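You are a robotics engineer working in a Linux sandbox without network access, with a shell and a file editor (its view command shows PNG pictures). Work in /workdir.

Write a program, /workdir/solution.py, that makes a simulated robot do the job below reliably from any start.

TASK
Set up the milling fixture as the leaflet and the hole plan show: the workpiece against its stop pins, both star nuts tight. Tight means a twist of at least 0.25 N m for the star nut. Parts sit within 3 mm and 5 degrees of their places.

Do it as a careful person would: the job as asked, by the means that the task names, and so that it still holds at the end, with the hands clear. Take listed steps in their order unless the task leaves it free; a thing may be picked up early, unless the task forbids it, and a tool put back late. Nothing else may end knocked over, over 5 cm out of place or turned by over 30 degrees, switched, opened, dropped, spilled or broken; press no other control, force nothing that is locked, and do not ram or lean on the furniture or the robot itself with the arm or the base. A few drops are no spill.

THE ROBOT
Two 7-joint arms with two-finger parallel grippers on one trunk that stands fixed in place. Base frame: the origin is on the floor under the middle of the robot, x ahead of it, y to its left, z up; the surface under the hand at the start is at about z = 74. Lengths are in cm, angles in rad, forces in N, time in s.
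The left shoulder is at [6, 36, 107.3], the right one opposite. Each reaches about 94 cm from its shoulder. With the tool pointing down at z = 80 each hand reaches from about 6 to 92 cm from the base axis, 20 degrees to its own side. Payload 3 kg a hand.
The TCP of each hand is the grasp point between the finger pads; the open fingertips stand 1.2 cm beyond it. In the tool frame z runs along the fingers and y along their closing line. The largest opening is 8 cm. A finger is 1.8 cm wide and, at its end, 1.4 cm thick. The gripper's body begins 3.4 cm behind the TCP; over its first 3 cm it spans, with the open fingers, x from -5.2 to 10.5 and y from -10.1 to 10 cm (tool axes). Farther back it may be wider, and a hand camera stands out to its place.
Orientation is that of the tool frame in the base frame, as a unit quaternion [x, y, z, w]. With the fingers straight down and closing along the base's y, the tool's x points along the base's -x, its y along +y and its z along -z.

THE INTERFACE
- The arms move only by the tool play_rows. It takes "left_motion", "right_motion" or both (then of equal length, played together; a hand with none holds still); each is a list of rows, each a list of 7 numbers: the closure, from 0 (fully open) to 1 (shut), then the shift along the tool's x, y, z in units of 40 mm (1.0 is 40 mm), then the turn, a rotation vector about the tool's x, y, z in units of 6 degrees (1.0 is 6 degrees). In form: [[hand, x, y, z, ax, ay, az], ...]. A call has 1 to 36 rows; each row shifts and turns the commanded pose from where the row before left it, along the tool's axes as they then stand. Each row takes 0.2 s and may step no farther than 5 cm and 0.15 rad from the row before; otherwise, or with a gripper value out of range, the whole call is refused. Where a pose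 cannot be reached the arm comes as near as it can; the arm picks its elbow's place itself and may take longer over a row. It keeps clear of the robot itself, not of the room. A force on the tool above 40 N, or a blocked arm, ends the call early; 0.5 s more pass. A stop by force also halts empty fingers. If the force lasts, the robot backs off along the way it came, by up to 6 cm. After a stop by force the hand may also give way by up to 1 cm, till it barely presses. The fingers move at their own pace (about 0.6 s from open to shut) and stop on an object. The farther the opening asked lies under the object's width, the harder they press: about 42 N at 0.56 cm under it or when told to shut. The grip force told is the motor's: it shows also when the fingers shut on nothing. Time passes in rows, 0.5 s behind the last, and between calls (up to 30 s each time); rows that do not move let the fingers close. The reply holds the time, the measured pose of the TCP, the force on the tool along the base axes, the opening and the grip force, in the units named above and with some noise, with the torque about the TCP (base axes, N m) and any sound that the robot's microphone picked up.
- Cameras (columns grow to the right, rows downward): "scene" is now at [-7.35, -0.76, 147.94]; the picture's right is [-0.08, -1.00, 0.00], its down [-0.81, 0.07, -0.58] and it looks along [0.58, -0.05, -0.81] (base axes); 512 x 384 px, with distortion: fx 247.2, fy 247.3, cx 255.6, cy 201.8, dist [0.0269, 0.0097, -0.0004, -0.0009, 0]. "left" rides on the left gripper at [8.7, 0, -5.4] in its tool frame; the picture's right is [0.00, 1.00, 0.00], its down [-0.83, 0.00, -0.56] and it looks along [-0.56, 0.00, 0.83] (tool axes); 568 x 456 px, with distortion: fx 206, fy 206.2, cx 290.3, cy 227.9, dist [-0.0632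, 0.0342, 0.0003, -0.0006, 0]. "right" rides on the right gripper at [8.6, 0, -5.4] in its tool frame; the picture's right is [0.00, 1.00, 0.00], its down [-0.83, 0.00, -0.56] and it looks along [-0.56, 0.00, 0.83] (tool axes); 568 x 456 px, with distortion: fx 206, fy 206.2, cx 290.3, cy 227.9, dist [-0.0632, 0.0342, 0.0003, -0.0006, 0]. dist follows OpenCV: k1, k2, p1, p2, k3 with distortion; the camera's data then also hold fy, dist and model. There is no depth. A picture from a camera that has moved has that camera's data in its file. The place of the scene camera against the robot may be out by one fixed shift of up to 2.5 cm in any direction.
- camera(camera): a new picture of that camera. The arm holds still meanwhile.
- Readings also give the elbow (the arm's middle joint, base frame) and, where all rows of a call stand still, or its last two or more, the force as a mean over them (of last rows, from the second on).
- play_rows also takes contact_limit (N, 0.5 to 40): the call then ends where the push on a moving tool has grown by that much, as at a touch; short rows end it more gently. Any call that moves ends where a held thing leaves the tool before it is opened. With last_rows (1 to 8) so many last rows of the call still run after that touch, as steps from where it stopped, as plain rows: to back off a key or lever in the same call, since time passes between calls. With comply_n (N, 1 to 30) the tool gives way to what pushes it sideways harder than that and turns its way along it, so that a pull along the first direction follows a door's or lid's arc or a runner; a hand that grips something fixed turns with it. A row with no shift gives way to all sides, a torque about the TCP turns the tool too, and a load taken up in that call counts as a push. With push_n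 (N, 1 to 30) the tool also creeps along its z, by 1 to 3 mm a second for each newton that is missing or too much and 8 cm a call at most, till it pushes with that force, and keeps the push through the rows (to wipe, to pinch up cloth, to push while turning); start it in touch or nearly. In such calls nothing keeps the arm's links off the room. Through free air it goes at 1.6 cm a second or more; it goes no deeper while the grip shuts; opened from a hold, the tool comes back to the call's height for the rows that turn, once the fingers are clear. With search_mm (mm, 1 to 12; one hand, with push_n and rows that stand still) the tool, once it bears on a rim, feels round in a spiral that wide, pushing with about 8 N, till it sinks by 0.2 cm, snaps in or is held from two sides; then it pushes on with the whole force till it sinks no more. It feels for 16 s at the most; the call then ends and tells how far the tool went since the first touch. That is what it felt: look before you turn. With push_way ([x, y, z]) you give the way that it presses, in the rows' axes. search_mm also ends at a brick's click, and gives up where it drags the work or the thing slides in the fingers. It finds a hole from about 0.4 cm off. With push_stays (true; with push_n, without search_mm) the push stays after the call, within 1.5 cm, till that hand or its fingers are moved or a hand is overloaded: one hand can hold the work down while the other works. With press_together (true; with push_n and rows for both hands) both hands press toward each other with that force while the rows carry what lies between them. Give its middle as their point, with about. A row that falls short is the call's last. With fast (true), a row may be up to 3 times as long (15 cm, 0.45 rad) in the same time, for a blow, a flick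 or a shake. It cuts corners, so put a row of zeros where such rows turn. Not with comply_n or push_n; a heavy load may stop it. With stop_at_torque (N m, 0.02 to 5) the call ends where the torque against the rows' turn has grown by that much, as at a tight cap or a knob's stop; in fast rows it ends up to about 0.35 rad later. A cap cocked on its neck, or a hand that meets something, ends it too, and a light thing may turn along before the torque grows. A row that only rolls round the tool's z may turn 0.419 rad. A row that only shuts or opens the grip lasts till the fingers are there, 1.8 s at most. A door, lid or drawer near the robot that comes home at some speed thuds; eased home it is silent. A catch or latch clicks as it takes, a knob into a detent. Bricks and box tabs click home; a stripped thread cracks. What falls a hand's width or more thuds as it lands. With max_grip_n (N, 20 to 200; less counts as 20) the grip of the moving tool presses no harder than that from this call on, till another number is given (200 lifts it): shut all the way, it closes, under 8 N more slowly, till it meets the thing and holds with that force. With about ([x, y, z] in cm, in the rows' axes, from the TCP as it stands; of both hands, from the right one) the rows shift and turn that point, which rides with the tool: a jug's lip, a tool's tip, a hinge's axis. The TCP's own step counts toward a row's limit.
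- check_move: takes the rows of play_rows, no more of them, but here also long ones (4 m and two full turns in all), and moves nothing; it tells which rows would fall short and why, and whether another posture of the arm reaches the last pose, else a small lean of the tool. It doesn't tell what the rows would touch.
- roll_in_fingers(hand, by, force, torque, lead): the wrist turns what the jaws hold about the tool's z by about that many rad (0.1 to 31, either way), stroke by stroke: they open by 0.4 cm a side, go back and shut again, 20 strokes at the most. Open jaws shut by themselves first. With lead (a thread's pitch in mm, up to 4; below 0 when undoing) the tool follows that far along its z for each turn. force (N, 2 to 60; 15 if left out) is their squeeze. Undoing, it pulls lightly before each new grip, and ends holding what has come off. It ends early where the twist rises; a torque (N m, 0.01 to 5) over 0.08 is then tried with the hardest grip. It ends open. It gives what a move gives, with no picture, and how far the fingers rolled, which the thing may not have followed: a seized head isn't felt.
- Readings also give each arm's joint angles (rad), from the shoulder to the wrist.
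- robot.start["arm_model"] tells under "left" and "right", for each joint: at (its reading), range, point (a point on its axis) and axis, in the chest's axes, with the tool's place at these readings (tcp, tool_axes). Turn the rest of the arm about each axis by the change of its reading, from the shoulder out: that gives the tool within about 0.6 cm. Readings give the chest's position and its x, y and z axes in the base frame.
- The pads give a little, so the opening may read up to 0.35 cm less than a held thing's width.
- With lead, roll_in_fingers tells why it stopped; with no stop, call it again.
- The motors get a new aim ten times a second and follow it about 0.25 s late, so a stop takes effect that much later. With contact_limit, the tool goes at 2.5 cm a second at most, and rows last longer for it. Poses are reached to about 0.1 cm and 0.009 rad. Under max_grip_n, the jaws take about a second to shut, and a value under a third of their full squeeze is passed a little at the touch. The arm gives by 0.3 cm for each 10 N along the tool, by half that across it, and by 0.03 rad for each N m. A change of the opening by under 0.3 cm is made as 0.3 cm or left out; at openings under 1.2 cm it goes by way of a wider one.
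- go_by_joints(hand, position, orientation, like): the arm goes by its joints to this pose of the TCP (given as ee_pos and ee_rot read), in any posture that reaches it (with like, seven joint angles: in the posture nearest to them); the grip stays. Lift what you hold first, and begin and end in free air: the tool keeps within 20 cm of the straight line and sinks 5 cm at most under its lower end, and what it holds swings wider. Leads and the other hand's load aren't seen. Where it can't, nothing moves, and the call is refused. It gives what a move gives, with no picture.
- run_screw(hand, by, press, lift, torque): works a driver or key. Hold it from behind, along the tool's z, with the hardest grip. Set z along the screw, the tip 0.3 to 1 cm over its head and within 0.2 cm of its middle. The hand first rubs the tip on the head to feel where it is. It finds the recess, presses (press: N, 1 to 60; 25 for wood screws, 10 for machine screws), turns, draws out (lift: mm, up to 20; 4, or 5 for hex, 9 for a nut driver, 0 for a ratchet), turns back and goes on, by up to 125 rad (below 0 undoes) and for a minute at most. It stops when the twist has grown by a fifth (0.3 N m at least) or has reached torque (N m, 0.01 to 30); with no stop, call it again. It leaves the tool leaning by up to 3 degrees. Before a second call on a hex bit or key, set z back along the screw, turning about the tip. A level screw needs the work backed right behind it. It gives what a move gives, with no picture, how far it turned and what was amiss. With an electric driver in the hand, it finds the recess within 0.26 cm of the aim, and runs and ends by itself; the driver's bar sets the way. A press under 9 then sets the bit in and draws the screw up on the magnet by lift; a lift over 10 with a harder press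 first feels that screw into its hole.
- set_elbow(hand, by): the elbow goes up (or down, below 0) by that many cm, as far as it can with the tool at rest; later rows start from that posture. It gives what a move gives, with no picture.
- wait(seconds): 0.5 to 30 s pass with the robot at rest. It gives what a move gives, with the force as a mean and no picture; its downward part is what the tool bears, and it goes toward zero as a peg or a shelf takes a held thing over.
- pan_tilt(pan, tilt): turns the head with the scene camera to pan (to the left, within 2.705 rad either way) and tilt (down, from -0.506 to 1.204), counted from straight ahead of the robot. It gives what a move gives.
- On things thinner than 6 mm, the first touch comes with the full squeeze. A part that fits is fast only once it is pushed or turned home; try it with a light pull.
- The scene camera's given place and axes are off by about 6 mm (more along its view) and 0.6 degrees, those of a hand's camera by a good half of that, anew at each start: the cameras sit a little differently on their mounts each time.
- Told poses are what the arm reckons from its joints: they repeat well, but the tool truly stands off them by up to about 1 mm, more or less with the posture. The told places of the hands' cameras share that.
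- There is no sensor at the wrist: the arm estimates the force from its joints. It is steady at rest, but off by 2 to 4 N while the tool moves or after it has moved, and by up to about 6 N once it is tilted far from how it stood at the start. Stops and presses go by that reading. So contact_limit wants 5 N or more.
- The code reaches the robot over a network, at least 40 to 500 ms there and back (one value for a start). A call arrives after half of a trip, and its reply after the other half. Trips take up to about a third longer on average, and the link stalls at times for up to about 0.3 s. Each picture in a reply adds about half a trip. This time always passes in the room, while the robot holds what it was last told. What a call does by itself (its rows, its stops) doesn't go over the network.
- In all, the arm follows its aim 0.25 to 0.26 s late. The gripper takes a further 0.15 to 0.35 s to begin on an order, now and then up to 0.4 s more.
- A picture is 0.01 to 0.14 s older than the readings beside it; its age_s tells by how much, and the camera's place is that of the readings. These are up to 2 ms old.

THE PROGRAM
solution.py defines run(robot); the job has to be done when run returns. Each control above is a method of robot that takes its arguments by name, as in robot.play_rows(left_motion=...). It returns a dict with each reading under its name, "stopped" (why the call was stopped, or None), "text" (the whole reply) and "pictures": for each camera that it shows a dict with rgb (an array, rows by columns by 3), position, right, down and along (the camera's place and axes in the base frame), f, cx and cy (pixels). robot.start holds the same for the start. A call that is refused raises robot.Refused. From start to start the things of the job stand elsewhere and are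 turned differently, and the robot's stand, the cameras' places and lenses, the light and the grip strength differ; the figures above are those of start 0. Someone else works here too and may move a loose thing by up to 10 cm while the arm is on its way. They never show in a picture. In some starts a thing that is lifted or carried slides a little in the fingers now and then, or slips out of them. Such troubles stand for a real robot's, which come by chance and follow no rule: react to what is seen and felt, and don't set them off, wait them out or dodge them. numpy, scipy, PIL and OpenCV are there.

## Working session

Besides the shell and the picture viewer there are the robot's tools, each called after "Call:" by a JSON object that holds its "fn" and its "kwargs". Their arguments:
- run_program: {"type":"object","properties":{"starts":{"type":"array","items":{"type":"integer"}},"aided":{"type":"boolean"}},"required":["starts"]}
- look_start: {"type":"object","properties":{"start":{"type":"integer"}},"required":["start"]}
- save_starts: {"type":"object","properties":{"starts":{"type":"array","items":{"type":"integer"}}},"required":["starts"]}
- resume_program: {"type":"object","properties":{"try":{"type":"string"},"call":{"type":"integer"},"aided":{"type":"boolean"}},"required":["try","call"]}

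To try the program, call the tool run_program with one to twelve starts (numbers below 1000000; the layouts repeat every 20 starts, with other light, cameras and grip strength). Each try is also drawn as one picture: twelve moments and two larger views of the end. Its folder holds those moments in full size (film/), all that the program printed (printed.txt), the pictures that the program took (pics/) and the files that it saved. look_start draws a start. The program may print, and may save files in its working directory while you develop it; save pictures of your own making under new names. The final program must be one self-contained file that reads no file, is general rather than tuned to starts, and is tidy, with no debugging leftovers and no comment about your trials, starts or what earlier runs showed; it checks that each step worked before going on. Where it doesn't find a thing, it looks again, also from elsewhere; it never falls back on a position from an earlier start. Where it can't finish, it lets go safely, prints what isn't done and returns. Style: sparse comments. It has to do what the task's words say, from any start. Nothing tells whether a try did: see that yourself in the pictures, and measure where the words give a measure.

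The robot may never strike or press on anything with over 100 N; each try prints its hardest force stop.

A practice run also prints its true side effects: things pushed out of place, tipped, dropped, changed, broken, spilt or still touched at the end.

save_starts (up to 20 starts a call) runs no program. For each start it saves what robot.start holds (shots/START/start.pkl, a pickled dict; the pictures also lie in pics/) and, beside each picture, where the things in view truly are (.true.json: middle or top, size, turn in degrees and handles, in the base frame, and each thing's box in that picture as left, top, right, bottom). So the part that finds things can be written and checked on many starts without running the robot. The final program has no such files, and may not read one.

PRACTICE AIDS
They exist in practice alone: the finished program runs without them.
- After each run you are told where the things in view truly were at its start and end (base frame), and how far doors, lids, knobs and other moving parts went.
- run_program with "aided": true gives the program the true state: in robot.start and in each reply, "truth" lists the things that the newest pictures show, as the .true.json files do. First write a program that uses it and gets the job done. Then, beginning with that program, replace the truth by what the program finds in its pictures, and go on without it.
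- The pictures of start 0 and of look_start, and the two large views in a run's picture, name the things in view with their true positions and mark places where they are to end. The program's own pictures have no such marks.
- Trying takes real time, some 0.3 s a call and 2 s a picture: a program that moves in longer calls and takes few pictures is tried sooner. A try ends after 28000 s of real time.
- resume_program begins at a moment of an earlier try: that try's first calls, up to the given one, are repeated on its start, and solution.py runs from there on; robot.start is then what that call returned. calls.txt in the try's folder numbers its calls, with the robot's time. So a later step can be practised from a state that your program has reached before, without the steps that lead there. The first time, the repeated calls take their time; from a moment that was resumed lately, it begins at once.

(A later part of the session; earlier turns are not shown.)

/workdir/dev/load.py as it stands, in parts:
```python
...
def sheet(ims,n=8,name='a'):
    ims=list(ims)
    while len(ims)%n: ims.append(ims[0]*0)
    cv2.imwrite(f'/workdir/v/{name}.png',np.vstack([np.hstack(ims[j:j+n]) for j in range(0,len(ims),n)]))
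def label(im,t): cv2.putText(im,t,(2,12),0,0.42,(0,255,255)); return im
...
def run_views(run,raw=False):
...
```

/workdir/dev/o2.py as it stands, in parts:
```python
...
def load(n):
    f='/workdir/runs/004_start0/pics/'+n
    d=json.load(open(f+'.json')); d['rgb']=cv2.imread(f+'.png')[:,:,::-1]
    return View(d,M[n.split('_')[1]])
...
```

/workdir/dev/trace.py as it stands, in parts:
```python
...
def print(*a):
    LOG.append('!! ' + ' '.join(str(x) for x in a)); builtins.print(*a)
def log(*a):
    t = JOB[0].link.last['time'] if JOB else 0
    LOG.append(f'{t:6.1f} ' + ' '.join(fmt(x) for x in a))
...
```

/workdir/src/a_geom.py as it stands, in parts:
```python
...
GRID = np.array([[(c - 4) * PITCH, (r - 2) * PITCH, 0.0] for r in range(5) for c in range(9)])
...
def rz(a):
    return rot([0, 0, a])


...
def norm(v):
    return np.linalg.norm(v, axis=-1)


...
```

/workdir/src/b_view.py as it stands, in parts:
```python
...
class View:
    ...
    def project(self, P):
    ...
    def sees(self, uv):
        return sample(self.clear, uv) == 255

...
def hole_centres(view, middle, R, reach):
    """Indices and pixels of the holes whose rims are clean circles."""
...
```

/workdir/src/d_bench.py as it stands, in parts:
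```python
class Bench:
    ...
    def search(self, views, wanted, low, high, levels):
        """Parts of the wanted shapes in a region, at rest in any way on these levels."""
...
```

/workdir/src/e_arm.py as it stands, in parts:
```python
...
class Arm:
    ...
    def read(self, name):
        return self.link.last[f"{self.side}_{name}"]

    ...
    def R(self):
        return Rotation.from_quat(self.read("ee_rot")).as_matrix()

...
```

```bash
cd /workdir && cat dev/load.py; cat > dev/sv.py <<'E'
# sv.py RUN 'n:x,y,z n:x,y,z ...' : crops of shots
import sys
exec(open('/workdir/dev/load.py').read())
E
ls runs/017_start66/pics | head -3
```

```text
import pickle,sys,os,glob,time
src=''.join(open(f).read() for f in sorted(glob.glob('/workdir/src/*.py')))
exec(compile(src,'src','exec'))
np.set_printoptions(precision=2,suppress=True,linewidth=200)
def mk(d,mount,wood=None):
    v=View(d['pic'],mount); h=d['hand']; r=d['read']
    v.tool=(np.array(r[h+'_ee_pos'],float),Rotation.from_quat(r[h+'_ee_rot']).as_matrix()); v.width=r[h+'_width']
    v.mask_hand(*v.tool,v.width)
    if wood is not None: v.wood=wood
    v.tag=d['tag']; v.hand=h; v.truth=d.get('truth')
    return v
def survey(path):
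    D=pickle.load(open(path,'rb')); out=[]; cache=path+'.cal'
    C=pickle.load(open(cache,'rb')) if os.path.exists(cache) else {}
    for h in ('right','left'):
        ds=[d for d in D if d['hand']==h and d['tag'] in('cal','survey')]
        if h not in C:
            V=[mk(d,np.zeros(6)) for d in ds]
            m,c,y=calibrate(V[:8],76.2); C[h]=(m,c,y,wood_tone(V,74))
        m,c,y,w=C[h]
        out+=[mk(d,m,w) for d in ds]
    pickle.dump(C,open(cache,'wb'))
    T={}
    for d in D:
        for t in d.get('truth') or []: T[tuple(t['centre'])]=t
    return out,C,list(T.values())
KIND={'rest pad':PAD,'stop pin':STOP,'heel post':HEEL,'tool setter':SETTER,'datum ball':BALL,'thick washer':WASHER,'star nut':NUT,'strap clamp':CLAMP,'aluminium workpiece':WORK}
def true_part(t):
    sh=KIND[t['name']]; R=rz(math.radians(t['yaw'])); c=np.array(t['centre'],float)
    p=np.array([c[0],c[1],t['foot_top_z'][0]])
    if sh is CLAMP: p=p+R@[-0.3,0,0]
    return Part(sh,p,R)
def crop(v,parts,half=None,size=200):
    c=v.project(parts[0].centre); half=half or (parts[0].shape.radius+1.6)*206/norm(parts[0].centre-v.p)
    k=size/2/half; M=np.array([[k,0,size/2-k*c[0]],[0,k,size/2-k*c[1]]])
    im=cv2.warpAffine((v.rgb-8).astype(np.uint8)[...,::-1],M,(size,size),flags=cv2.INTER_CUBIC)
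    for q in parts:
        for uv in q.edges(v)[1]: cv2.circle(im,tuple(((uv*k+M[:,2])*16).astype(int)),14,(255,0,255),-1,cv2.LINE_AA,4)
    return np.ascontiguousarray(im[::-1,::-1])
def sheet(ims,n=8,name='a'):
    ims=list(ims)
    while len(ims)%n: ims.append(ims[0]*0)
    cv2.imwrite(f'/workdir/v/{name}.png',np.vstack([np.hstack(ims[j:j+n]) for j in range(0,len(ims),n)]))
def label(im,t): cv2.putText(im,t,(2,12),0,0.42,(0,255,255)); return im
import json
from PIL import Image
def run_views(run,raw=False):
    S=pickle.load(open(f'/workdir/runs/{run}/shots.pkl','rb')); V=[]
    fs=[f for f in sorted(glob.glob(f'/workdir/runs/{run}/pics/*.json'),key=lambda f:int(os.path.basename(f).split('_')[0])) if not os.path.basename(f).startswith('000') and 'scene' not in f]
    J=[(f,json.load(open(f))) for f in fs]; k=0
    class L(list):
        def __getitem__(s,i):
            if isinstance(i,slice): return [s[j] for j in range(*i.indices(len(s)))]
            x=list.__getitem__(s,i)
            if isinstance(x,tuple): x=make(*x); s[i]=x
            return x
    def make(n,s,f,j):
        last=[q for q in S['shots'] if q['side']==s['side']][-1]
        if not np.any(s['mount']): s=dict(s,mount=last['mount'],wood=last['wood'],bias=last['bias'],p=s['p']+last['bias'])
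        pic=dict(j); pic['rgb']=np.array(Image.open(f[:-5]+'.png').convert('RGB')); pic['position']=np.array(j['position'])+s['bias']
        v=View(pic,s['mount']); v.wood=s['wood']; v.mask_hand(s['p'],s['R'],s['width']); v.n=n; v.side=s['side']; v.tool=(s['p'],s['R']); v.width=s['width']; v.file=f; v.shot=s
        return v
    out=L()
    for n,s in enumerate(S['shots']):
        while norm(np.array(J[k][1]['position'])+s['bias']-s['told'])>0.03 or s['side'] not in J[k][0]: k+=1
        out.append((n,s,*J[k])); k+=1
    return out,S
def pic(v,marks=(),k=1.0):
    im=np.ascontiguousarray((v.rgb-8).astype(np.uint8)[...,::-1])
    for uv in marks: cv2.circle(im,tuple(int(round(x)) for x in uv),2,(255,0,255),-1)
    return label(cv2.resize(np.ascontiguousarray(im[::-1,::-1]),None,fx=k,fy=k,interpolation=cv2.INTER_AREA),f'#{getattr(v,"n","")}')

class FakeRobot:
    class Refused(Exception): pass
    def __init__(s,n=0): s.start=pickle.load(open(f'/workdir/shots/{n}/start.pkl','rb'))
000_left.json
000_left.png
000_right.json
```

```bash
cd /workdir && cat > dev/sv.py <<'E'
# sv.py RUN:n,n,n:x,y,z[:half_cm] ... : crops of shots round a point
import sys
exec(open('/workdir/dev/load.py').read())
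ims=[];C={}
for a in sys.argv[1:]:
    f=a.split(':'); run=f[0] if '_' in f[0] else None
    if f[0] not in C: C[f[0]]=run_views(f[0])[0]
    P=np.array(eval(f[2]),float); h=float(f[3]) if len(f)>3 else 4
    for n in eval(f[1]+','):
        v=C[f[0]][n]; c=v.project(P); half=h*206/norm(P-v.p); size=220
        k=size/2/half; M=np.array([[k,0,size/2-k*c[0]],[0,k,size/2-k*c[1]]])
        im=cv2.warpAffine(np.clip(v.rgb-8,0,255).astype(np.uint8)[...,::-1],M,(size,size),flags=cv2.INTER_CUBIC)
        ims.append(label(np.ascontiguousarray(im[::-1,::-1]),f'{f[0][-2:]}#{n}'))
sheet(ims,min(len(ims),6))
E
python3 dev/sv.py 017_start66:86,87,88,89,90,91:59.7,12.3,76.5 017_start65:63,64,65,66,67,68:53.5,-6,77:5
```

```text
(no output)
```

View /workdir/v/a.png

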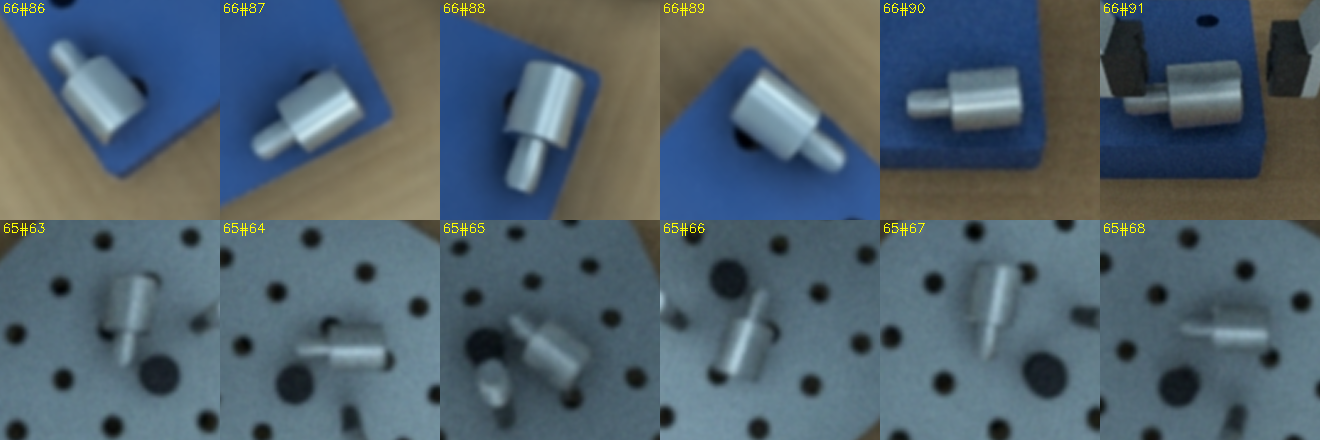

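```bash
cd /workdir && ./lv 017_start68 'DROP rest pad [43' 44 | grep -v track; echo; ./lv 017_start71 'DROP rest' 75 | grep -v 'track.*>$'
```

```text
!! DROP rest pad [43.34 2.67 81.71]
!! the rest pad slipped out
 128.5 > hunt left [43.32 2.68 84.67]
 141.2 update (#28 #29 #30 #31) True 
 141.2 > pick left <rest pad [62.81 15.72 74.05] t0 h2 s0.62 e0.72r> grip([0.00 0.00 2.95] c0.00 True) <rest pad [62.81 15.72 74.05] t0 h0> 1.86
 157.6 shut_on R(y0 l0) 1.67 <rest pad [-0.03 -0.00 2.97] t180 h180> <rest pad [-0.05 0.01 2.98] t180 h180 s0.00 e0.70>
 157.6 > lower left <rest pad [42.58 -0.05 74.74] t0 h-45> 1.50 True
 168.8 left {contact_limit:7.00} (42.52 -0.04 77.92) (-1.40 1.00 1.50) w 1.67 TOUCH r10
 168.8 lower <rest pad [42.59 -0.08 74.89] t0 h-45> R(y-45 l0) q (0.54 0.48 0.20 2.32 -0.27 0.36 0.18)
 172.1 at_goal True <rest pad [42.61 -0.06 74.74] t0 h-90 s0.79 e0.82> [0.03 -0.02 -0.00]
 172.1 > install <rest pad [45.58 -6.05 74.74] t0 h-90>
 172.1 > pick left <rest pad [38.24 9.36 74.84] t12 h3 s0.66 e0.67r> grip([-0.78 0.00 3.04] c0.25 True) <rest pad [38.24 9.36 74.84] t12 h148> 1.43
!! the rest pad is not where it was
 184.2 > hunt left [38.47 8.91 77.93]
 203.5 update (#40 #41 #42 #43) True 
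 203.5 > pick left <rest pad [38.61 8.98 74.74] t0 h0 s0.55 e0.59r> grip([-0.78 0.00 3.04] c0.25 True) <rest pad [38.61 8.98 74.74] t0 h-150> 1.97
!! the rest pad is not where it was
 217.0 > hunt left [38.40 8.83 77.88]
 235.0 update (#46 #47 #48 #49) True 
 235.0 > pick left <rest pad [38.60 8.99 74.74] t0 h-0 s0.56 e0.60r> grip([-0.78 0.00 3.04] c0.25 True) <rest pad [38.60 8.99 74.74] t0 h-150> 1.97
!! the rest pad is not where it was
 250.2 > hunt left [38.44 8.97 77.91]
 266.5 update (#52 #53 #54 #55) True 
 266.5 > drag <rest pad [38.60 8.97 74.74] t0 h-0 s0.56 e0.61r>
 278.1 left {contact_limit:7.00} (37.81 8.69 79.20) (-0.90 1.60 1.40) w 0.00 TOUCH r16
 283.3 left {push_n:7.00 push_way:(-0.39 -0.00 0.92)} (33.36 17.74 75.86) (-0.10 -0.20 -0.60) w 0.00 
 284.1 > hunt left [33.39 17.69 79.72]
 300.9 update (#56 #57 #58 #59) True 
 300.9 > pick left <rest pad [36.65 9.16 76.70] t75 h-12 s0.62 e0.66r> grip([-0.03 0.00 0.87] c0.10 False) <rest pad [36.65 9.16 76.70] t75 h-8> 1.93
 317.8 shut_on R(y-9 l1) 0.85 <rest pad [-0.12 0.00 0.87] t105 h-180> <rest pad [-0.14 0.01 0.89] t107 h-180 s0.00 e0.61>
 317.8 > hand_over left
!! DROP rest pad [37.14 5.88 80.63]
!! the rest pad slipped out
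 322.3 > hunt left [37.05 6.20 81.45]

!! DROP rest pad [50.55 -21.11 83.56]
!! the rest pad slipped out
 162.6 > hunt right [50.57 -21.06 86.79]
 176.1 update (#34 #35 #36 #37) True 
 176.1 > drag <rest pad [52.83 -8.10 76.78] t78 h43 s0.61 e0.68r>
 194.0 right {contact_limit:7.00} (55.30 -6.79 79.08) (-0.10 1.90 2.00) w 0.00 TOUCH r18
 197.6 right {push_n:7.00 push_way:(-0.39 -0.00 0.92)} (50.94 -0.89 78.32) (2.90 -0.90 4.20) w 0.00 
 198.5 > hunt right [50.77 -0.75 82.22]
 210.3 update (#38 #39 #40 #41) True 
 210.3 > pick right <rest pad [52.82 -6.18 74.75] t0 h2 s0.48 e0.50r> grip([-0.78 0.00 3.04] c0.25 True) <rest pad [52.82 -6.18 74.75] t0 h15> 0.81
 226.1 track (#42 #43) None
!! the rest pad is not where it was
 227.4 > hunt right [52.84 -6.16 77.95]
 240.1 update (#44 #45 #46 #47) True 
 240.1 > pick right <rest pad [52.82 -6.16 74.74] t0 h0 s0.55 e0.59r> grip([-0.78 0.00 3.04] c0.25 True) <rest pad [52.82 -6.16 74.74] t0 h15> 0.82
 257.4 shut_on R(y15 l14) 1.68 <rest pad [-0.78 -0.00 3.05] t166 h180> <rest pad [-0.86 -0.02 3.01] t166 h180 s0.00 e0.40>
 258.3 > lower right <rest pad [50.50 -21.05 74.74] t0 h60> 1.50 True
 272.3 right {contact_limit:7.00} (50.56 -21.01 77.78) (-0.20 1.60 3.20) w 1.71 TOUCH r11
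 272.3 lower <rest pad [50.62 -20.89 74.75] t0 h60> R(y60 l14) q (-0.14 0.49 0.46 2.30 -0.64 0.68 -0.20)
 275.8 at_goal False <rest pad [50.69 -20.97 74.74] t0 h-90 s0.41 e0.56> [0.19 0.08 -0.00]
!! the rest pad is not seen in its place
 276.8 > hunt right [50.46 -21.14 83.77]
 290.4 update (#54 #55 #56 #57) True 
 290.4 at_goal False <rest pad [50.69 -21.02 74.74] t0 h1 s0.50 e0.60r> [0.18 0.04 -0.00]
 290.4 > pick right <rest pad [50.69 -21.02 74.74] t0 h1 s0.50 e0.60r> grip([-0.78 0.00 3.04] c0.25 True) <rest pad [50.69 -21.02 74.74] t0 h120> 1.00
 302.8 track (#58 #59) None
!! the rest pad is not where it was
 302.8 at_goal False <rest pad [50.69 -21.02 74.74] t0 h1 s0.50 e0.60r> [0.18 0.04 -0.00]
 304.1 > hunt right [50.65 -20.91 77.89]
 321.7 update (#60 #61 #62 #63) True 
 321.7 at_goal False <rest pad [50.69 -21.01 74.74] t0 h2 s0.52 e0.60r> [0.18 0.05 -0.00]
 321.7 > pick right <rest pad [50.69 -21.01 74.74] t0 h2 s0.52 e0.60r> grip([-0.78 0.00 3.04] c0.25 True) <rest pad [50.69 -21.01 74.74] t0 h120> 1.00
 333.8 track (#64 #65) None
!! the rest pad is not where it was
 333.8 at_goal False <rest pad [50.69 -21.01 74.74] t0 h2 s0.52 e0.60r> [0.18 0.05 -0.00]
 335.2 > hunt right [50.68 -20.94 77.95]
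 353.0 update (#66 #67 #68 #69) True 
 353.0 at_goal False <rest pad [50.68 -21.01 74.74] t0 h1 s0.52 e0.61r> [0.17 0.05 -0.00]
 353.0 > pick right <rest pad [50.68 -21.01 74.74] t0 h1 s0.52 e0.61r> grip([-0.78 0.00 3.04] c0.25 True) <rest pad [50.68 -21.01 74.74] t0 h120> 1.01
 372.3 track (#70 #71) None
!! the rest pad is not where it was
 372.3 at_goal False <rest pad [50.68 -21.01 74.74] t0 h1 s0.52 e0.61r> [0.17 0.05 -0.00]
 373.6 > hunt right [50.63 -20.88 77.86]
 389.8 update (#72 #73 #74 #75) True 
 389.8 at_goal False <rest pad [50.68 -20.99 74.74] t0 h0 s0.52 e0.61r> [0.18 0.07 0.00]
 389.8 > drag <rest pad [50.68 -20.99 74.74] t0 h0 s0.52 e0.61r>
 400.0 > untwist
 404.6 go_by_joints right {position:(30.01 -64.05 98.21) orientation:(0.00 1.00 -0.00 -0.00) like:(-0.86 0.10 0.00 2.40 0.00 0.60 -0.86)} (30.05 -64.01 98.23) (-1.90 1.10 2.80) w 8.01 
 412.1 right {contact_limit:7.00} (50.66 -20.16 79.24) (0.60 1.10 0.90) w 0.00 TOUCH r16
 419.9 right {push_n:7.00 push_way:(-0.39 -0.00 0.92)} (56.32 -32.69 76.06) (20.90 5.50 -10.20) w 0.00 
 420.7 right {push_n:7.00 push_way:(-0.39 -0.00 0.92)} (54.49 -34.21 78.27) (-1.40 1.40 -1.20) w 0.00 
 421.5 > hunt right [54.48 -34.18 82.31]
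 436.3 update (#76 #77 #78 #79) True 
 436.3 at_goal False <rest pad [48.51 -23.38 77.11] t90 h-62 s0.61 e0.68r> [-0.16 -1.30 0.27]
 436.3 > drag <rest pad [48.51 -23.38 77.11] t90 h-62 s0.61 e0.68r>
 454.9 right {contact_limit:7.00} (50.28 -21.44 79.02) (0.20 2.50 1.70) w 0.00 TOUCH r34
 457.1 right {push_n:7.00 push_way:(-0.39 0.00 0.92)} (50.27 -18.42 78.42) (-1.70 -0.80 0.90) w 0.00 
 457.9 > hunt right [50.25 -18.47 82.35]
 473.0 update (#80 #81 #82 #83) True 
 473.0 > pick right <rest pad [45.60 -15.29 74.74] t0 h-1 s0.82 e0.84r> grip([-0.78 0.00 3.04] c0.25 True) <rest pad [45.60 -15.29 74.74] t0 h0> 0.59
 484.0 > untwist
 488.6 go_by_joints right {position:(29.90 -64.01 98.31) orientation:(0.00 1.00 -0.00 -0.00) like:(-0.86 0.10 0.00 2.40 0.00 0.60 -0.86)} (29.95 -64.05 98.32) (0.60 2.80 0.70) w 8.01 
 498.5 right {contact_limit:7.00} (45.74 -15.32 78.96) (0.50 0.70 0.50) w 2.83 TOUCH r4
 499.7 right {contact_limit:7.00} (45.76 -15.29 78.96) (-3.30 -2.10 14.80) w 2.83 TOUCH r3
!! the hand met something on its way
 500.6 > hunt right [45.76 -15.28 78.97]
 515.0 update (#85 #86 #87 #88) True 
 515.0 > pick right <rest pad [45.61 -15.28 74.75] t0 h-2 s0.83 e0.84r> grip([-0.78 0.00 3.04] c0.25 True) <rest pad [45.61 -15.28 74.75] t0 h0> 0.59
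```

```bash
cd /workdir && ./lv 017_start68 'DROP rest pad [37' 24 | grep -v 'track.*>$'; python3 dev/sv.py 017_start68:28,30,40,41,43,45:38.5,9,77:3.5 017_start71:34,35,38,39,41,43:52.8,-7,77:4 017_start71:53,54,55,56,57,59:50.6,-21,77:3.5  017_start71:80,81,82,83,84,85:46.5,-17,77:7
```

```text
!! DROP rest pad [37.14 5.88 80.63]
!! the rest pad slipped out
 322.3 > hunt left [37.05 6.20 81.45]
 336.0 update (#63 #64 #65 #66) True 
 336.0 > pick left <rest pad [40.10 5.30 74.74] t0 h2 s0.53 e0.74r> grip([-0.78 0.00 3.04] c0.25 True) <rest pad [40.10 5.30 74.74] t0 h-150> 1.91
 347.3 > untwist
 352.2 go_by_joints left {position:(29.89 64.11 98.23) orientation:(-0.00 1.00 -0.00 0.00) like:(-0.87 0.10 0.00 2.40 0.00 0.60 -0.87)} (29.87 64.06 98.23) (-0.70 2.40 -2.20) w 7.99 
 364.6 shut_on R(y-150 l14) 1.67 <rest pad [-0.80 0.00 3.12] t166 h-180> <rest pad [-0.80 0.05 3.10] t167 h-180 s0.00 e0.48>
 365.5 > lower left <rest pad [45.58 -6.05 74.74] t0 h60> 1.50 True
 383.0 left {contact_limit:7.00} (45.48 -6.00 78.03) (0.50 1.60 1.40) w 1.67 TOUCH r10
 383.0 lower <rest pad [45.54 -5.99 74.75] t0 h60> R(y60 l14) q (0.41 0.61 0.36 2.13 0.10 0.38 1.67)
 386.7 at_goal True <rest pad [45.58 -6.04 74.74] t0 h-90 s0.53 e0.70> [0.00 0.01 -0.00]
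 386.7 > install <stop pin [42.58 8.95 74.74] t0 h-90>
 386.7 > pick left <stop pin [28.29 22.28 74.04] t0 h0 s0.58 e0.62r> grip([-0.89 0.00 3.47] c0.25 True) <stop pin [28.29 22.28 74.04] t0 h-60> 2.51
 398.6 shut_on R(y-60 l14) 2.01 <stop pin [-0.88 -0.00 3.47] t166 h180> <stop pin [-0.92 0.04 3.45] t165 h180 s0.00 e0.62>
 398.6 > lower left <stop pin [42.58 8.95 74.74] t0 h180> 1.50 True
 411.3 left {contact_limit:7.00} (42.47 8.92 79.70) (0.00 2.00 1.50) w 2.01 TOUCH r4
 414.3 left {push_n:8.00 search_mm:3.50 push_way:(-0.24 0.00 0.97)} (42.42 9.00 78.37) (0.20 0.20 1.30) w 2.01 stopped in row 2 (left hand): it sank and bears again, or is the left tool went
 414.3 lower <stop pin [42.45 8.96 74.73] t0 h-180> R(y-180 l14) q (0.19 0.40 0.31 2.48 -1.36 0.23 -1.35)
 418.1 at_goal True <stop pin [42.60 9.02 74.74] t0 h-90 s0.33 e0.35> [0.02 0.06 0.00]
```

View /workdir/v/a.png

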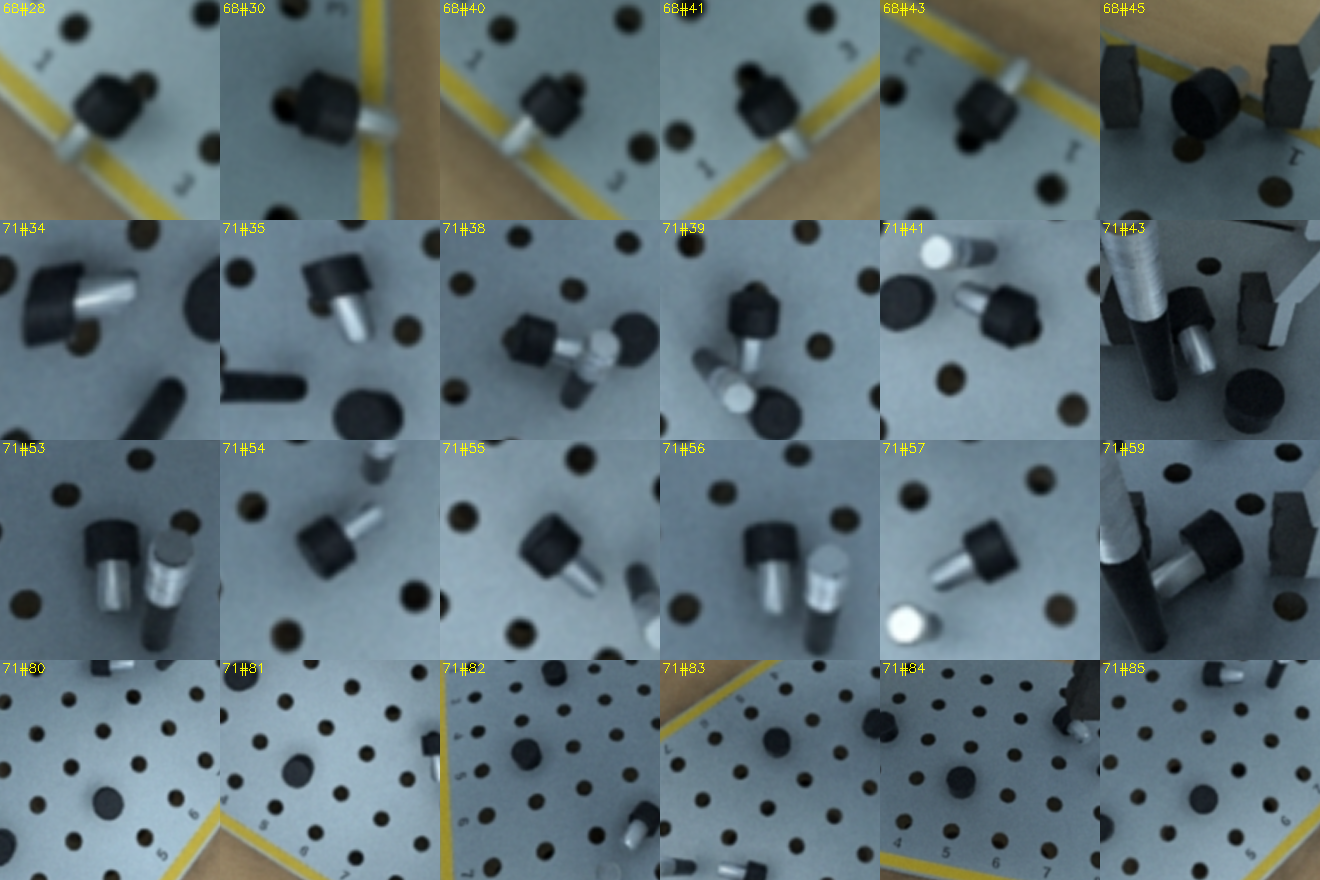

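```bash
cd /workdir && ./lv 017_start70 'DROP star' 36 | grep -v 'track.*>$' | cut -c1-170; echo; ./lv 017_start60 'DROP washer' 40 | grep -v 'track.*>$' | cut -c1-150; echo;  grep -h 'drag\|set_down' runs/017_start67/log.txt | cut -c1-150; ./lv 017_start60 '> pick' 22 | cut -c1-200
```

```text
!! DROP star nut [45.64 -26.13 83.50]
!! the star nut slipped out
1130.5 > hunt right [45.64 -26.15 85.74]
1147.6 update (#171 #172 #173 #174) True 
1147.6 > pick right <star nut [54.84 -57.12 73.98] t0 h67 s0.67 e0.87r> grip([0.00 0.00 2.35] c0.00 True) <star nut [54.84 -57.12 73.98] t0 h127> 2.92
1161.1 shut_on R(y127 l0) 3.45 <star nut [0.01 -0.00 2.34] t180 h180> <star nut [0.01 0.02 2.34] t180 h180 s0.00 e0.77>
1161.1 > run_down right <star nut [45.44 -5.94 81.21] t0 h120>
1161.1 > lower right <star nut [45.44 -5.94 82.21] t0 h120> 0.00 True
1174.0 right {contact_limit:7.00} (45.45 -5.89 84.43) (0.30 0.50 1.90) w 3.45 TOUCH r6
1174.0 lower <star nut [45.49 -5.91 82.15] t0 h120> R(y120 l0) q (1.11 0.29 -0.43 2.41 0.26 0.48 -1.62)
1240.1 roll_in_fingers right {by:25.00 torque:0.45 lead:1.25} (45.57 -6.00 84.08) (0.10 0.20 1.10) w 5.34 fingers rolled:19.548 strokes:7
1305.9 roll_in_fingers right {by:25.00 torque:0.45 lead:1.25} (45.53 -6.06 83.80) (0.30 0.20 0.60) w 5.22 fingers rolled:15.708 strokes:6
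1330.7 roll_in_fingers right {by:25.00 torque:0.45 lead:1.25} (45.55 -6.04 83.77) (0.60 0.00 0.10) w 5.22 the twist at the wrist rose to the torque asked for fingers roll
1334.5 at_goal True <star nut [45.41 -5.96 81.21] t0 h27 s0.75 e0.77> [-0.03 -0.01 0.00]
1334.5 > install <star nut [45.44 -23.94 81.21] t0 h-90>
1334.5 > drag <star nut [41.06 -31.29 75.80] t90 h7 s0.54 e0.77r>
1342.8 right {contact_limit:7.00} (40.81 -33.53 78.90) (-0.80 -0.50 0.60) w 0.00 TOUCH r17
1345.1 right {push_n:7.00 push_way:(0.25 0.00 0.97)} (40.78 -36.52 78.66) (0.00 1.20 1.40) w 0.00 
1346.2 > hunt right [40.83 -36.57 82.76]
1362.2 update (#181 #182 #183 #184) True 
1362.2 > pick right <star nut [41.41 -33.35 73.21] t1 h67 s0.46 e0.81> grip([0.00 0.00 2.35] c0.00 True) <star nut [41.41 -33.35 73.21] t1 h67> 0.76
1374.0 shut_on R(y67 l1) 3.43 <star nut [0.01 0.00 2.31] t180 h-180> <star nut [-0.04 0.06 2.32] t179 h-180 s0.00 e0.47>
1375.3 > run_down right <star nut [45.44 -23.94 81.21] t0 h60>
1375.3 > lower right <star nut [45.44 -23.94 82.21] t0 h60> 0.00 True
1387.6 lower <star nut [45.47 -24.03 81.73] t0 h60> R(y60 l0) q (0.62 0.11 -0.31 2.68 0.09 0.36 -0.81)
1452.0 roll_in_fingers right {by:25.00 torque:0.45 lead:1.25} (45.56 -23.93 83.47) (0.80 0.30 0.30) w 5.29 fingers rolled:13.614 strokes:5
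1516.5 roll_in_fingers right {by:25.00 torque:0.45 lead:1.25} (45.51 -24.02 83.51) (0.60 0.40 0.70) w 5.98 fingers rolled:15.708 strokes:6
1580.8 roll_in_fingers right {by:25.00 torque:0.45 lead:1.25} (45.50 -24.02 83.49) (-1.10 -0.10 0.50) w 5.96 fingers rolled:15.533 strokes:6
1645.3 roll_in_fingers right {by:25.00 torque:0.45 lead:1.25} (45.55 -23.91 83.49) (0.50 0.10 0.20) w 5.91 fingers rolled:15.708 strokes:6
1709.5 roll_in_fingers right {by:25.00 torque:0.45 lead:1.25} (45.59 -24.06 83.52) (0.00 -0.20 0.60) w 5.80 fingers rolled:15.708 strokes:6
1774.3 roll_in_fingers right {by:25.00 torque:0.45 lead:1.25} (45.52 -23.90 83.42) (0.30 0.10 1.00) w 5.82 fingers rolled:15.708 strokes:6
1838.2 roll_in_fingers right {by:25.00 torque:0.45 lead:1.25} (45.48 -24.09 83.39) (0.70 0.00 1.80) w 5.22 fingers rolled:15.708 strokes:6

!! DROP washer [50.57 -8.91 84.72]
!! the washer slipped out
 651.4 > hunt right [50.56 -8.88 86.03]
 666.2 update (#118 #119 #120 #121) True 
 666.2 > pick right <washer [47.86 -12.23 76.22] t0 h1 s0.56 e0.64r> grip([0.00 0.00 1.37] c0.00 True) <washer [47.86 -12.23 76.22] t0 h180> 0.15
 673.3 track (#122) None
!! the washer is not where it was
 674.5 > hunt right [47.82 -12.24 86.89]
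 692.0 update (#123 #124 #125 #126) True 
 692.0 > pick right <washer [47.84 -12.25 76.21] t0 h1 s0.77 e0.78r> grip([0.00 0.00 1.37] c0.00 True) <washer [47.84 -12.25 76.21] t0 h180> 0.16
 699.7 track (#127) None
!! the washer is not where it was
 700.9 > hunt right [47.78 -12.25 86.97]
 718.4 update (#128 #129 #130 #131) True 
 718.4 > pick right <washer [47.86 -12.24 76.22] t0 h1 s0.75 e0.77r> grip([0.00 0.00 1.37] c0.00 True) <washer [47.86 -12.24 76.22] t0 h180> 0.16
 725.4 track (#132) None
!! the washer is not where it was
 726.6 > hunt right [47.84 -12.19 86.87]
 744.1 update (#133 #134 #135 #136) True 
 744.1 > drag <washer [47.86 -12.24 76.22] t0 h0 s0.75 e0.78r>
 759.4 right {contact_limit:7.00} (46.96 -12.26 78.47) (-0.20 -0.70 1.70) w 0.00 TOUCH r30
 761.7 right {push_n:7.00 push_way:(-0.39 -0.00 0.92)} (44.07 -12.25 78.41) (0.80 -1.00 6.30) w 0.00 
 762.9 > hunt right [43.93 -12.29 82.26]
 781.9 update (#137 #138 #139 #140) True 
 781.9 > pick right <washer [45.33 -12.28 76.22] t0 h-1 s0.78 e0.79r> grip([0.22 0.00 1.47] c0.15 True) <washer [45.33 -12.28 76.22] t0 h45> 1.30
 798.4 shut_on R(y45 l9) 2.50 <washer [0.26 -0.00 1.52] t171 h180> <washer [0.24 -0.02 1.51] t171 h180 s0.00 e0.64>
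 798.4 > lower right <washer [50.57 -8.90 80.43] t0 h45> 1.80 True
 807.9 right {contact_limit:7.00} (50.55 -8.90 81.91) (-1.00 -1.30 0.40) w 2.50 TOUCH r12
 807.9 lower <washer [50.52 -8.88 80.43] t0 h45> R(y45 l9) q (0.62 0.36 -0.06 2.41 0.23 0.23 -0.42)
 811.6 at_goal True <washer [50.53 -8.94 80.43] t0 h-90 s0.68 e0.71> [-0.04 -0.04 0.00]
 811.6 > install <star nut [50.56 9.10 81.23] t0 h90>
 811.6 > pick right <star nut [55.50 -30.70 74.01] t0 h40 s0.65 e0.87r> grip([0.00 0.00 2.35] c0.00 True) <star nut [55.50 -30.70 74.01] t0 h40> 2.93
 822.0 shut_on R(y40 l0) 3.44 <star nut [0.03 0.00 2.27] t180 h-180> <star nut [-0.00 0.01 2.27] t180 h-180 s0.00 e0.84>
 822.0 > run_down right <star nut [50.56 9.10 81.23] t0 h45>
 822.0 > lower right <star nut [50.56 9.10 82.23] t0 h45> 0.00 True
!! DROP star nut [54.05 -19.26 80.85]

 425.2 > drag <stop pin [45.20 -6.32 75.02] t90 h119 s0.48 e0.55r>
 464.1 > drag <stop pin [46.17 -0.20 75.02] t90 h120 s0.54 e0.57r>
 525.5 > drag <stop pin [46.43 0.79 75.02] t90 h-78 s0.56 e0.58r>
 570.3 > drag <stop pin [46.38 1.54 74.77] t90 h92 s0.49 e0.51>
 996.8 > drag <strap clamp [67.59 -25.16 73.98] t0 h-91 s0.68 e0.73r>
 67.4 > pick left <rest pad [32.58 8.10 74.04] t0 h5 s0.70 e0.81r> grip([-0.78 0.00 3.04] c0.25 True) <rest pad [32.58 8.10 74.04] t0 h30> 3.00
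 100.9 track (#19) <rest pad [32.53 8.04 74.04] t0 h5 s0.72 e0.82r>
 106.4 track (#19 #20) <rest pad [32.54 8.03 74.05] t0 h5 s0.71 e0.82r>
 108.0 shut_on R(y30 l15) 1.68 <rest pad [-0.75 0.00 3.03] t165 h180> <rest pad [-0.78 0.04 3.05] t165 h180 s0.00 e0.54>
 108.0 > lower left <rest pad [50.56 6.10 74.73] t0 h-60> 1.50 True
 123.1 left {contact_limit:7.00} (50.69 6.06 79.41) (0.70 -2.50 0.60) w 1.68 TOUCH r5
 128.6 left {push_n:8.00 search_mm:3.50 push_way:(-0.25 -0.00 0.97)} (50.75 5.71 78.39) (-0.70 -2.00 -0.10) w 1.68 stopped in row 2 (left hand): it sank and bears again, or is the left tool 
 134.6 left {contact_limit:7.00} (50.62 6.06 79.40) (0.30 -1.50 -0.80) w 1.68 TOUCH r4
 143.8 left {push_n:8.00 search_mm:3.50 push_way:(-0.24 -0.00 0.97)} (50.31 6.34 78.57) (-0.80 -1.80 1.40) w 1.70 stopped in row 2 (left hand): it sank and bears again, or is the left tool w
 151.1 left {contact_limit:7.00} (50.62 6.09 79.27) (0.10 0.00 0.70) w 1.70 TOUCH r6
 155.7 left {push_n:8.00 search_mm:3.50 push_way:(-0.26 -0.00 0.97)} (50.45 6.15 78.37) (-0.20 -1.30 0.50) w 1.70 stopped in row 2 (left hand): it sank and bears again, or is the left tool w
!! the rest pad did not go home
 156.8 > set_down left <rest pad [50.56 6.10 74.73] t0 h-90>
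 156.8 > lower left <rest pad [34.56 12.00 74.03] t0 h-45> 0.00 False
 165.8 left {contact_limit:7.00} (34.51 12.03 77.09) (0.70 -0.80 0.10) w 1.70 TOUCH r5
 165.8 lower <rest pad [34.56 11.93 74.00] t0 h-45> R(y-45 l15) q (0.06 0.38 0.55 2.59 -0.46 0.55 0.25)
 168.9 > pick left <rest pad [34.56 12.00 74.03] t0 h-45 s1.00 e0.00r> grip([-0.78 0.00 3.04] c0.25 True) <rest pad [34.56 12.00 74.03] t0 h-45> 3.00
 173.3 track (#29) <rest pad [34.72 11.87 74.03] t0 h-45 s0.69 e0.81r>
 179.5 track (#29 #30) <rest pad [34.75 11.86 74.04] t0 h-46 s0.66 e0.73r>
 181.3 shut_on R(y-45 l14) 1.68 <rest pad [-0.81 -0.00 3.10] t166 h-180> <rest pad [-0.83 0.06 3.09] t165 h-180 s0.00 e0.58>
 181.3 > lower left <rest pad [50.56 6.10 74.73] t0 h-75> 1.50 True
 195.6 left {contact_limit:7.00} (50.57 6.02 78.01) (0.00 -0.70 1.20) w 1.68 TOUCH r11
```

```bash
cd /workdir && python3 dev/sv.py 017_start60:118,119,120,121,122,127:47.86,-12.24,77:4 017_start65:67,68,69,70,63,64:54.2,-6.6,77.2:4 017_start67:52,53,54,55,56,57:45.6,-4,75:7; grep -A16 'update (#67 #68' runs/017_start65/log.txt | grep stop
```

```text
          <stop pin [53.15 -4.88 77.23] t90 h27 s0.40 e0.41r>
```

View /workdir/v/a.png

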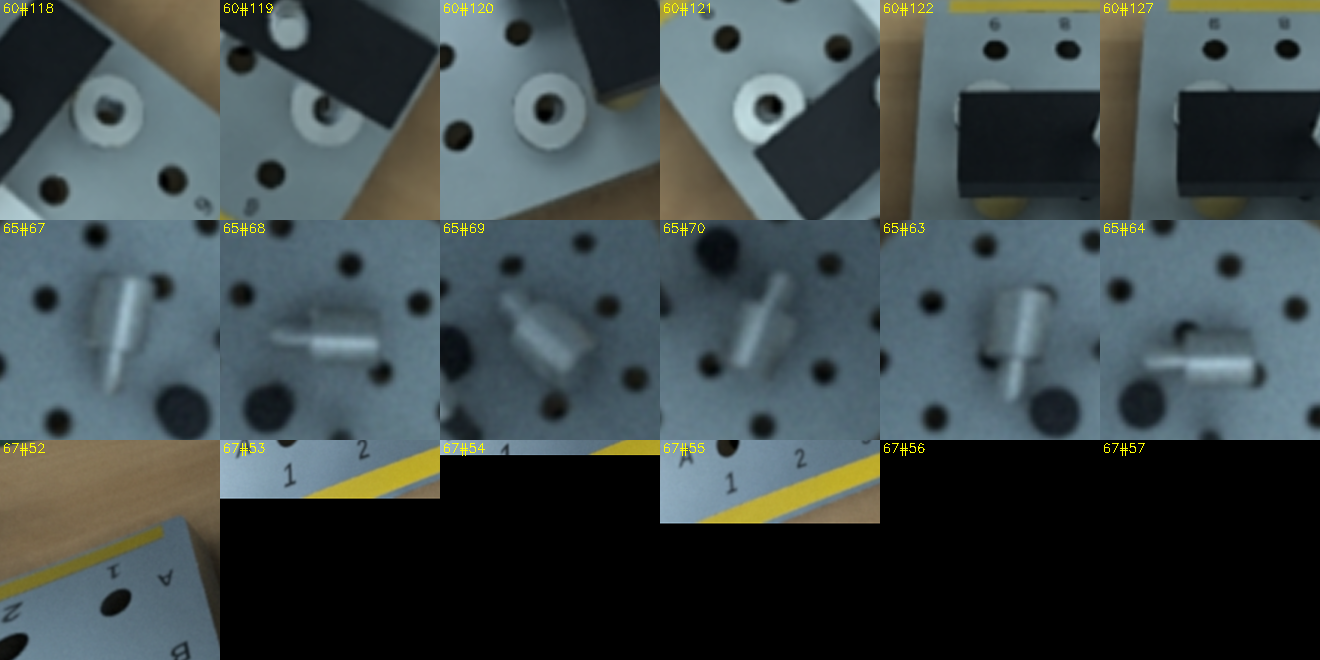

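```bash
cd /workdir && cat > dev/t24.py <<'E'
exec(open('/workdir/dev/load.py').read())
import re,collections
D=collections.defaultdict(list)
for run in sys.argv[1:]:
    V,S=run_views(run); mid,R=S['middle'],rz(S['yaw']); name=None
    for l in open(f'/workdir/runs/{run}/log.txt'):
        m=re.search(r'> lower \w+ <([a-z ]+) .* (True|False)',l)
        if m: name=m[1] if m[2]=='True' else None
        m=re.search(r'drift #(\d+)',l)
        if m and name:
            v=V[int(m[1])]; k=hole_centres(v,mid,R,0.3)[0]; e=v.sees(v.project(mid+GRID@R.T)).sum()
            k2=hole_centres(v,mid+[0.8,0.5,0],R,0.3)[0]
            D[name].append((len(k),e,len(k2))); V[int(m[1])]=None
for n,d in D.items():
    d=np.array(d); print(n,len(d),'found pct0,5,50',np.percentile(d[:,0],[0,5,50]),'exp',np.percentile(d[:,1],[0,50]),'off max',d[:,2].max(), sorted(d[:,0])[:8])
E
python3 dev/t24.py 016_start42 016_start43 016_start45 016_start50 016_start51 016_start52 016_start53 016_start54 016_start55 016_start57 017_start69 017_start70 017_start64 | sed 's/np.int64//g'
```

```text
rest pad 117 found pct0,5,50 [12. 16. 27.] exp [17. 33.] off max 0 [(12), (14), (15), (16), (16), (16), (16), (16)]
stop pin 117 found pct0,5,50 [14. 23. 31.] exp [22. 42.] off max 0 [(14), (17), (22), (23), (23), (23), (23), (23)]
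workpiece 39 found pct0,5,50 [3. 4. 8.] exp [30. 40.] off max 0 [(3), (4), (4), (4), (4), (4), (4), (4)]
heel post 78 found pct0,5,50 [ 7.  7. 11.] exp [17. 25.] off max 0 [(7), (7), (7), (7), (7), (7), (7), (7)]
strap clamp 80 found pct0,5,50 [ 6.  8. 12.] exp [19. 33.] off max 0 [(6), (6), (8), (8), (8), (8), (8), (8)]
washer 78 found pct0,5,50 [ 8.  9. 13.] exp [25. 32.] off max 1 [(8), (8), (9), (9), (9), (9), (10), (10)]
star nut 80 found pct0,5,50 [ 7. 10. 13.] exp [28. 40.] off max 2 [(7), (8), (8), (10), (10), (10), (10), (11)]
tool setter 39 found pct0,5,50 [4. 4. 8.] exp [23. 29.] off max 1 [(4), (4), (4), (4), (4), (4), (5), (6)]
datum ball 39 found pct0,5,50 [ 6.  6. 10.] exp [17. 31.] off max 0 [(6), (6), (6), (7), (8), (8), (8), (9)]
```

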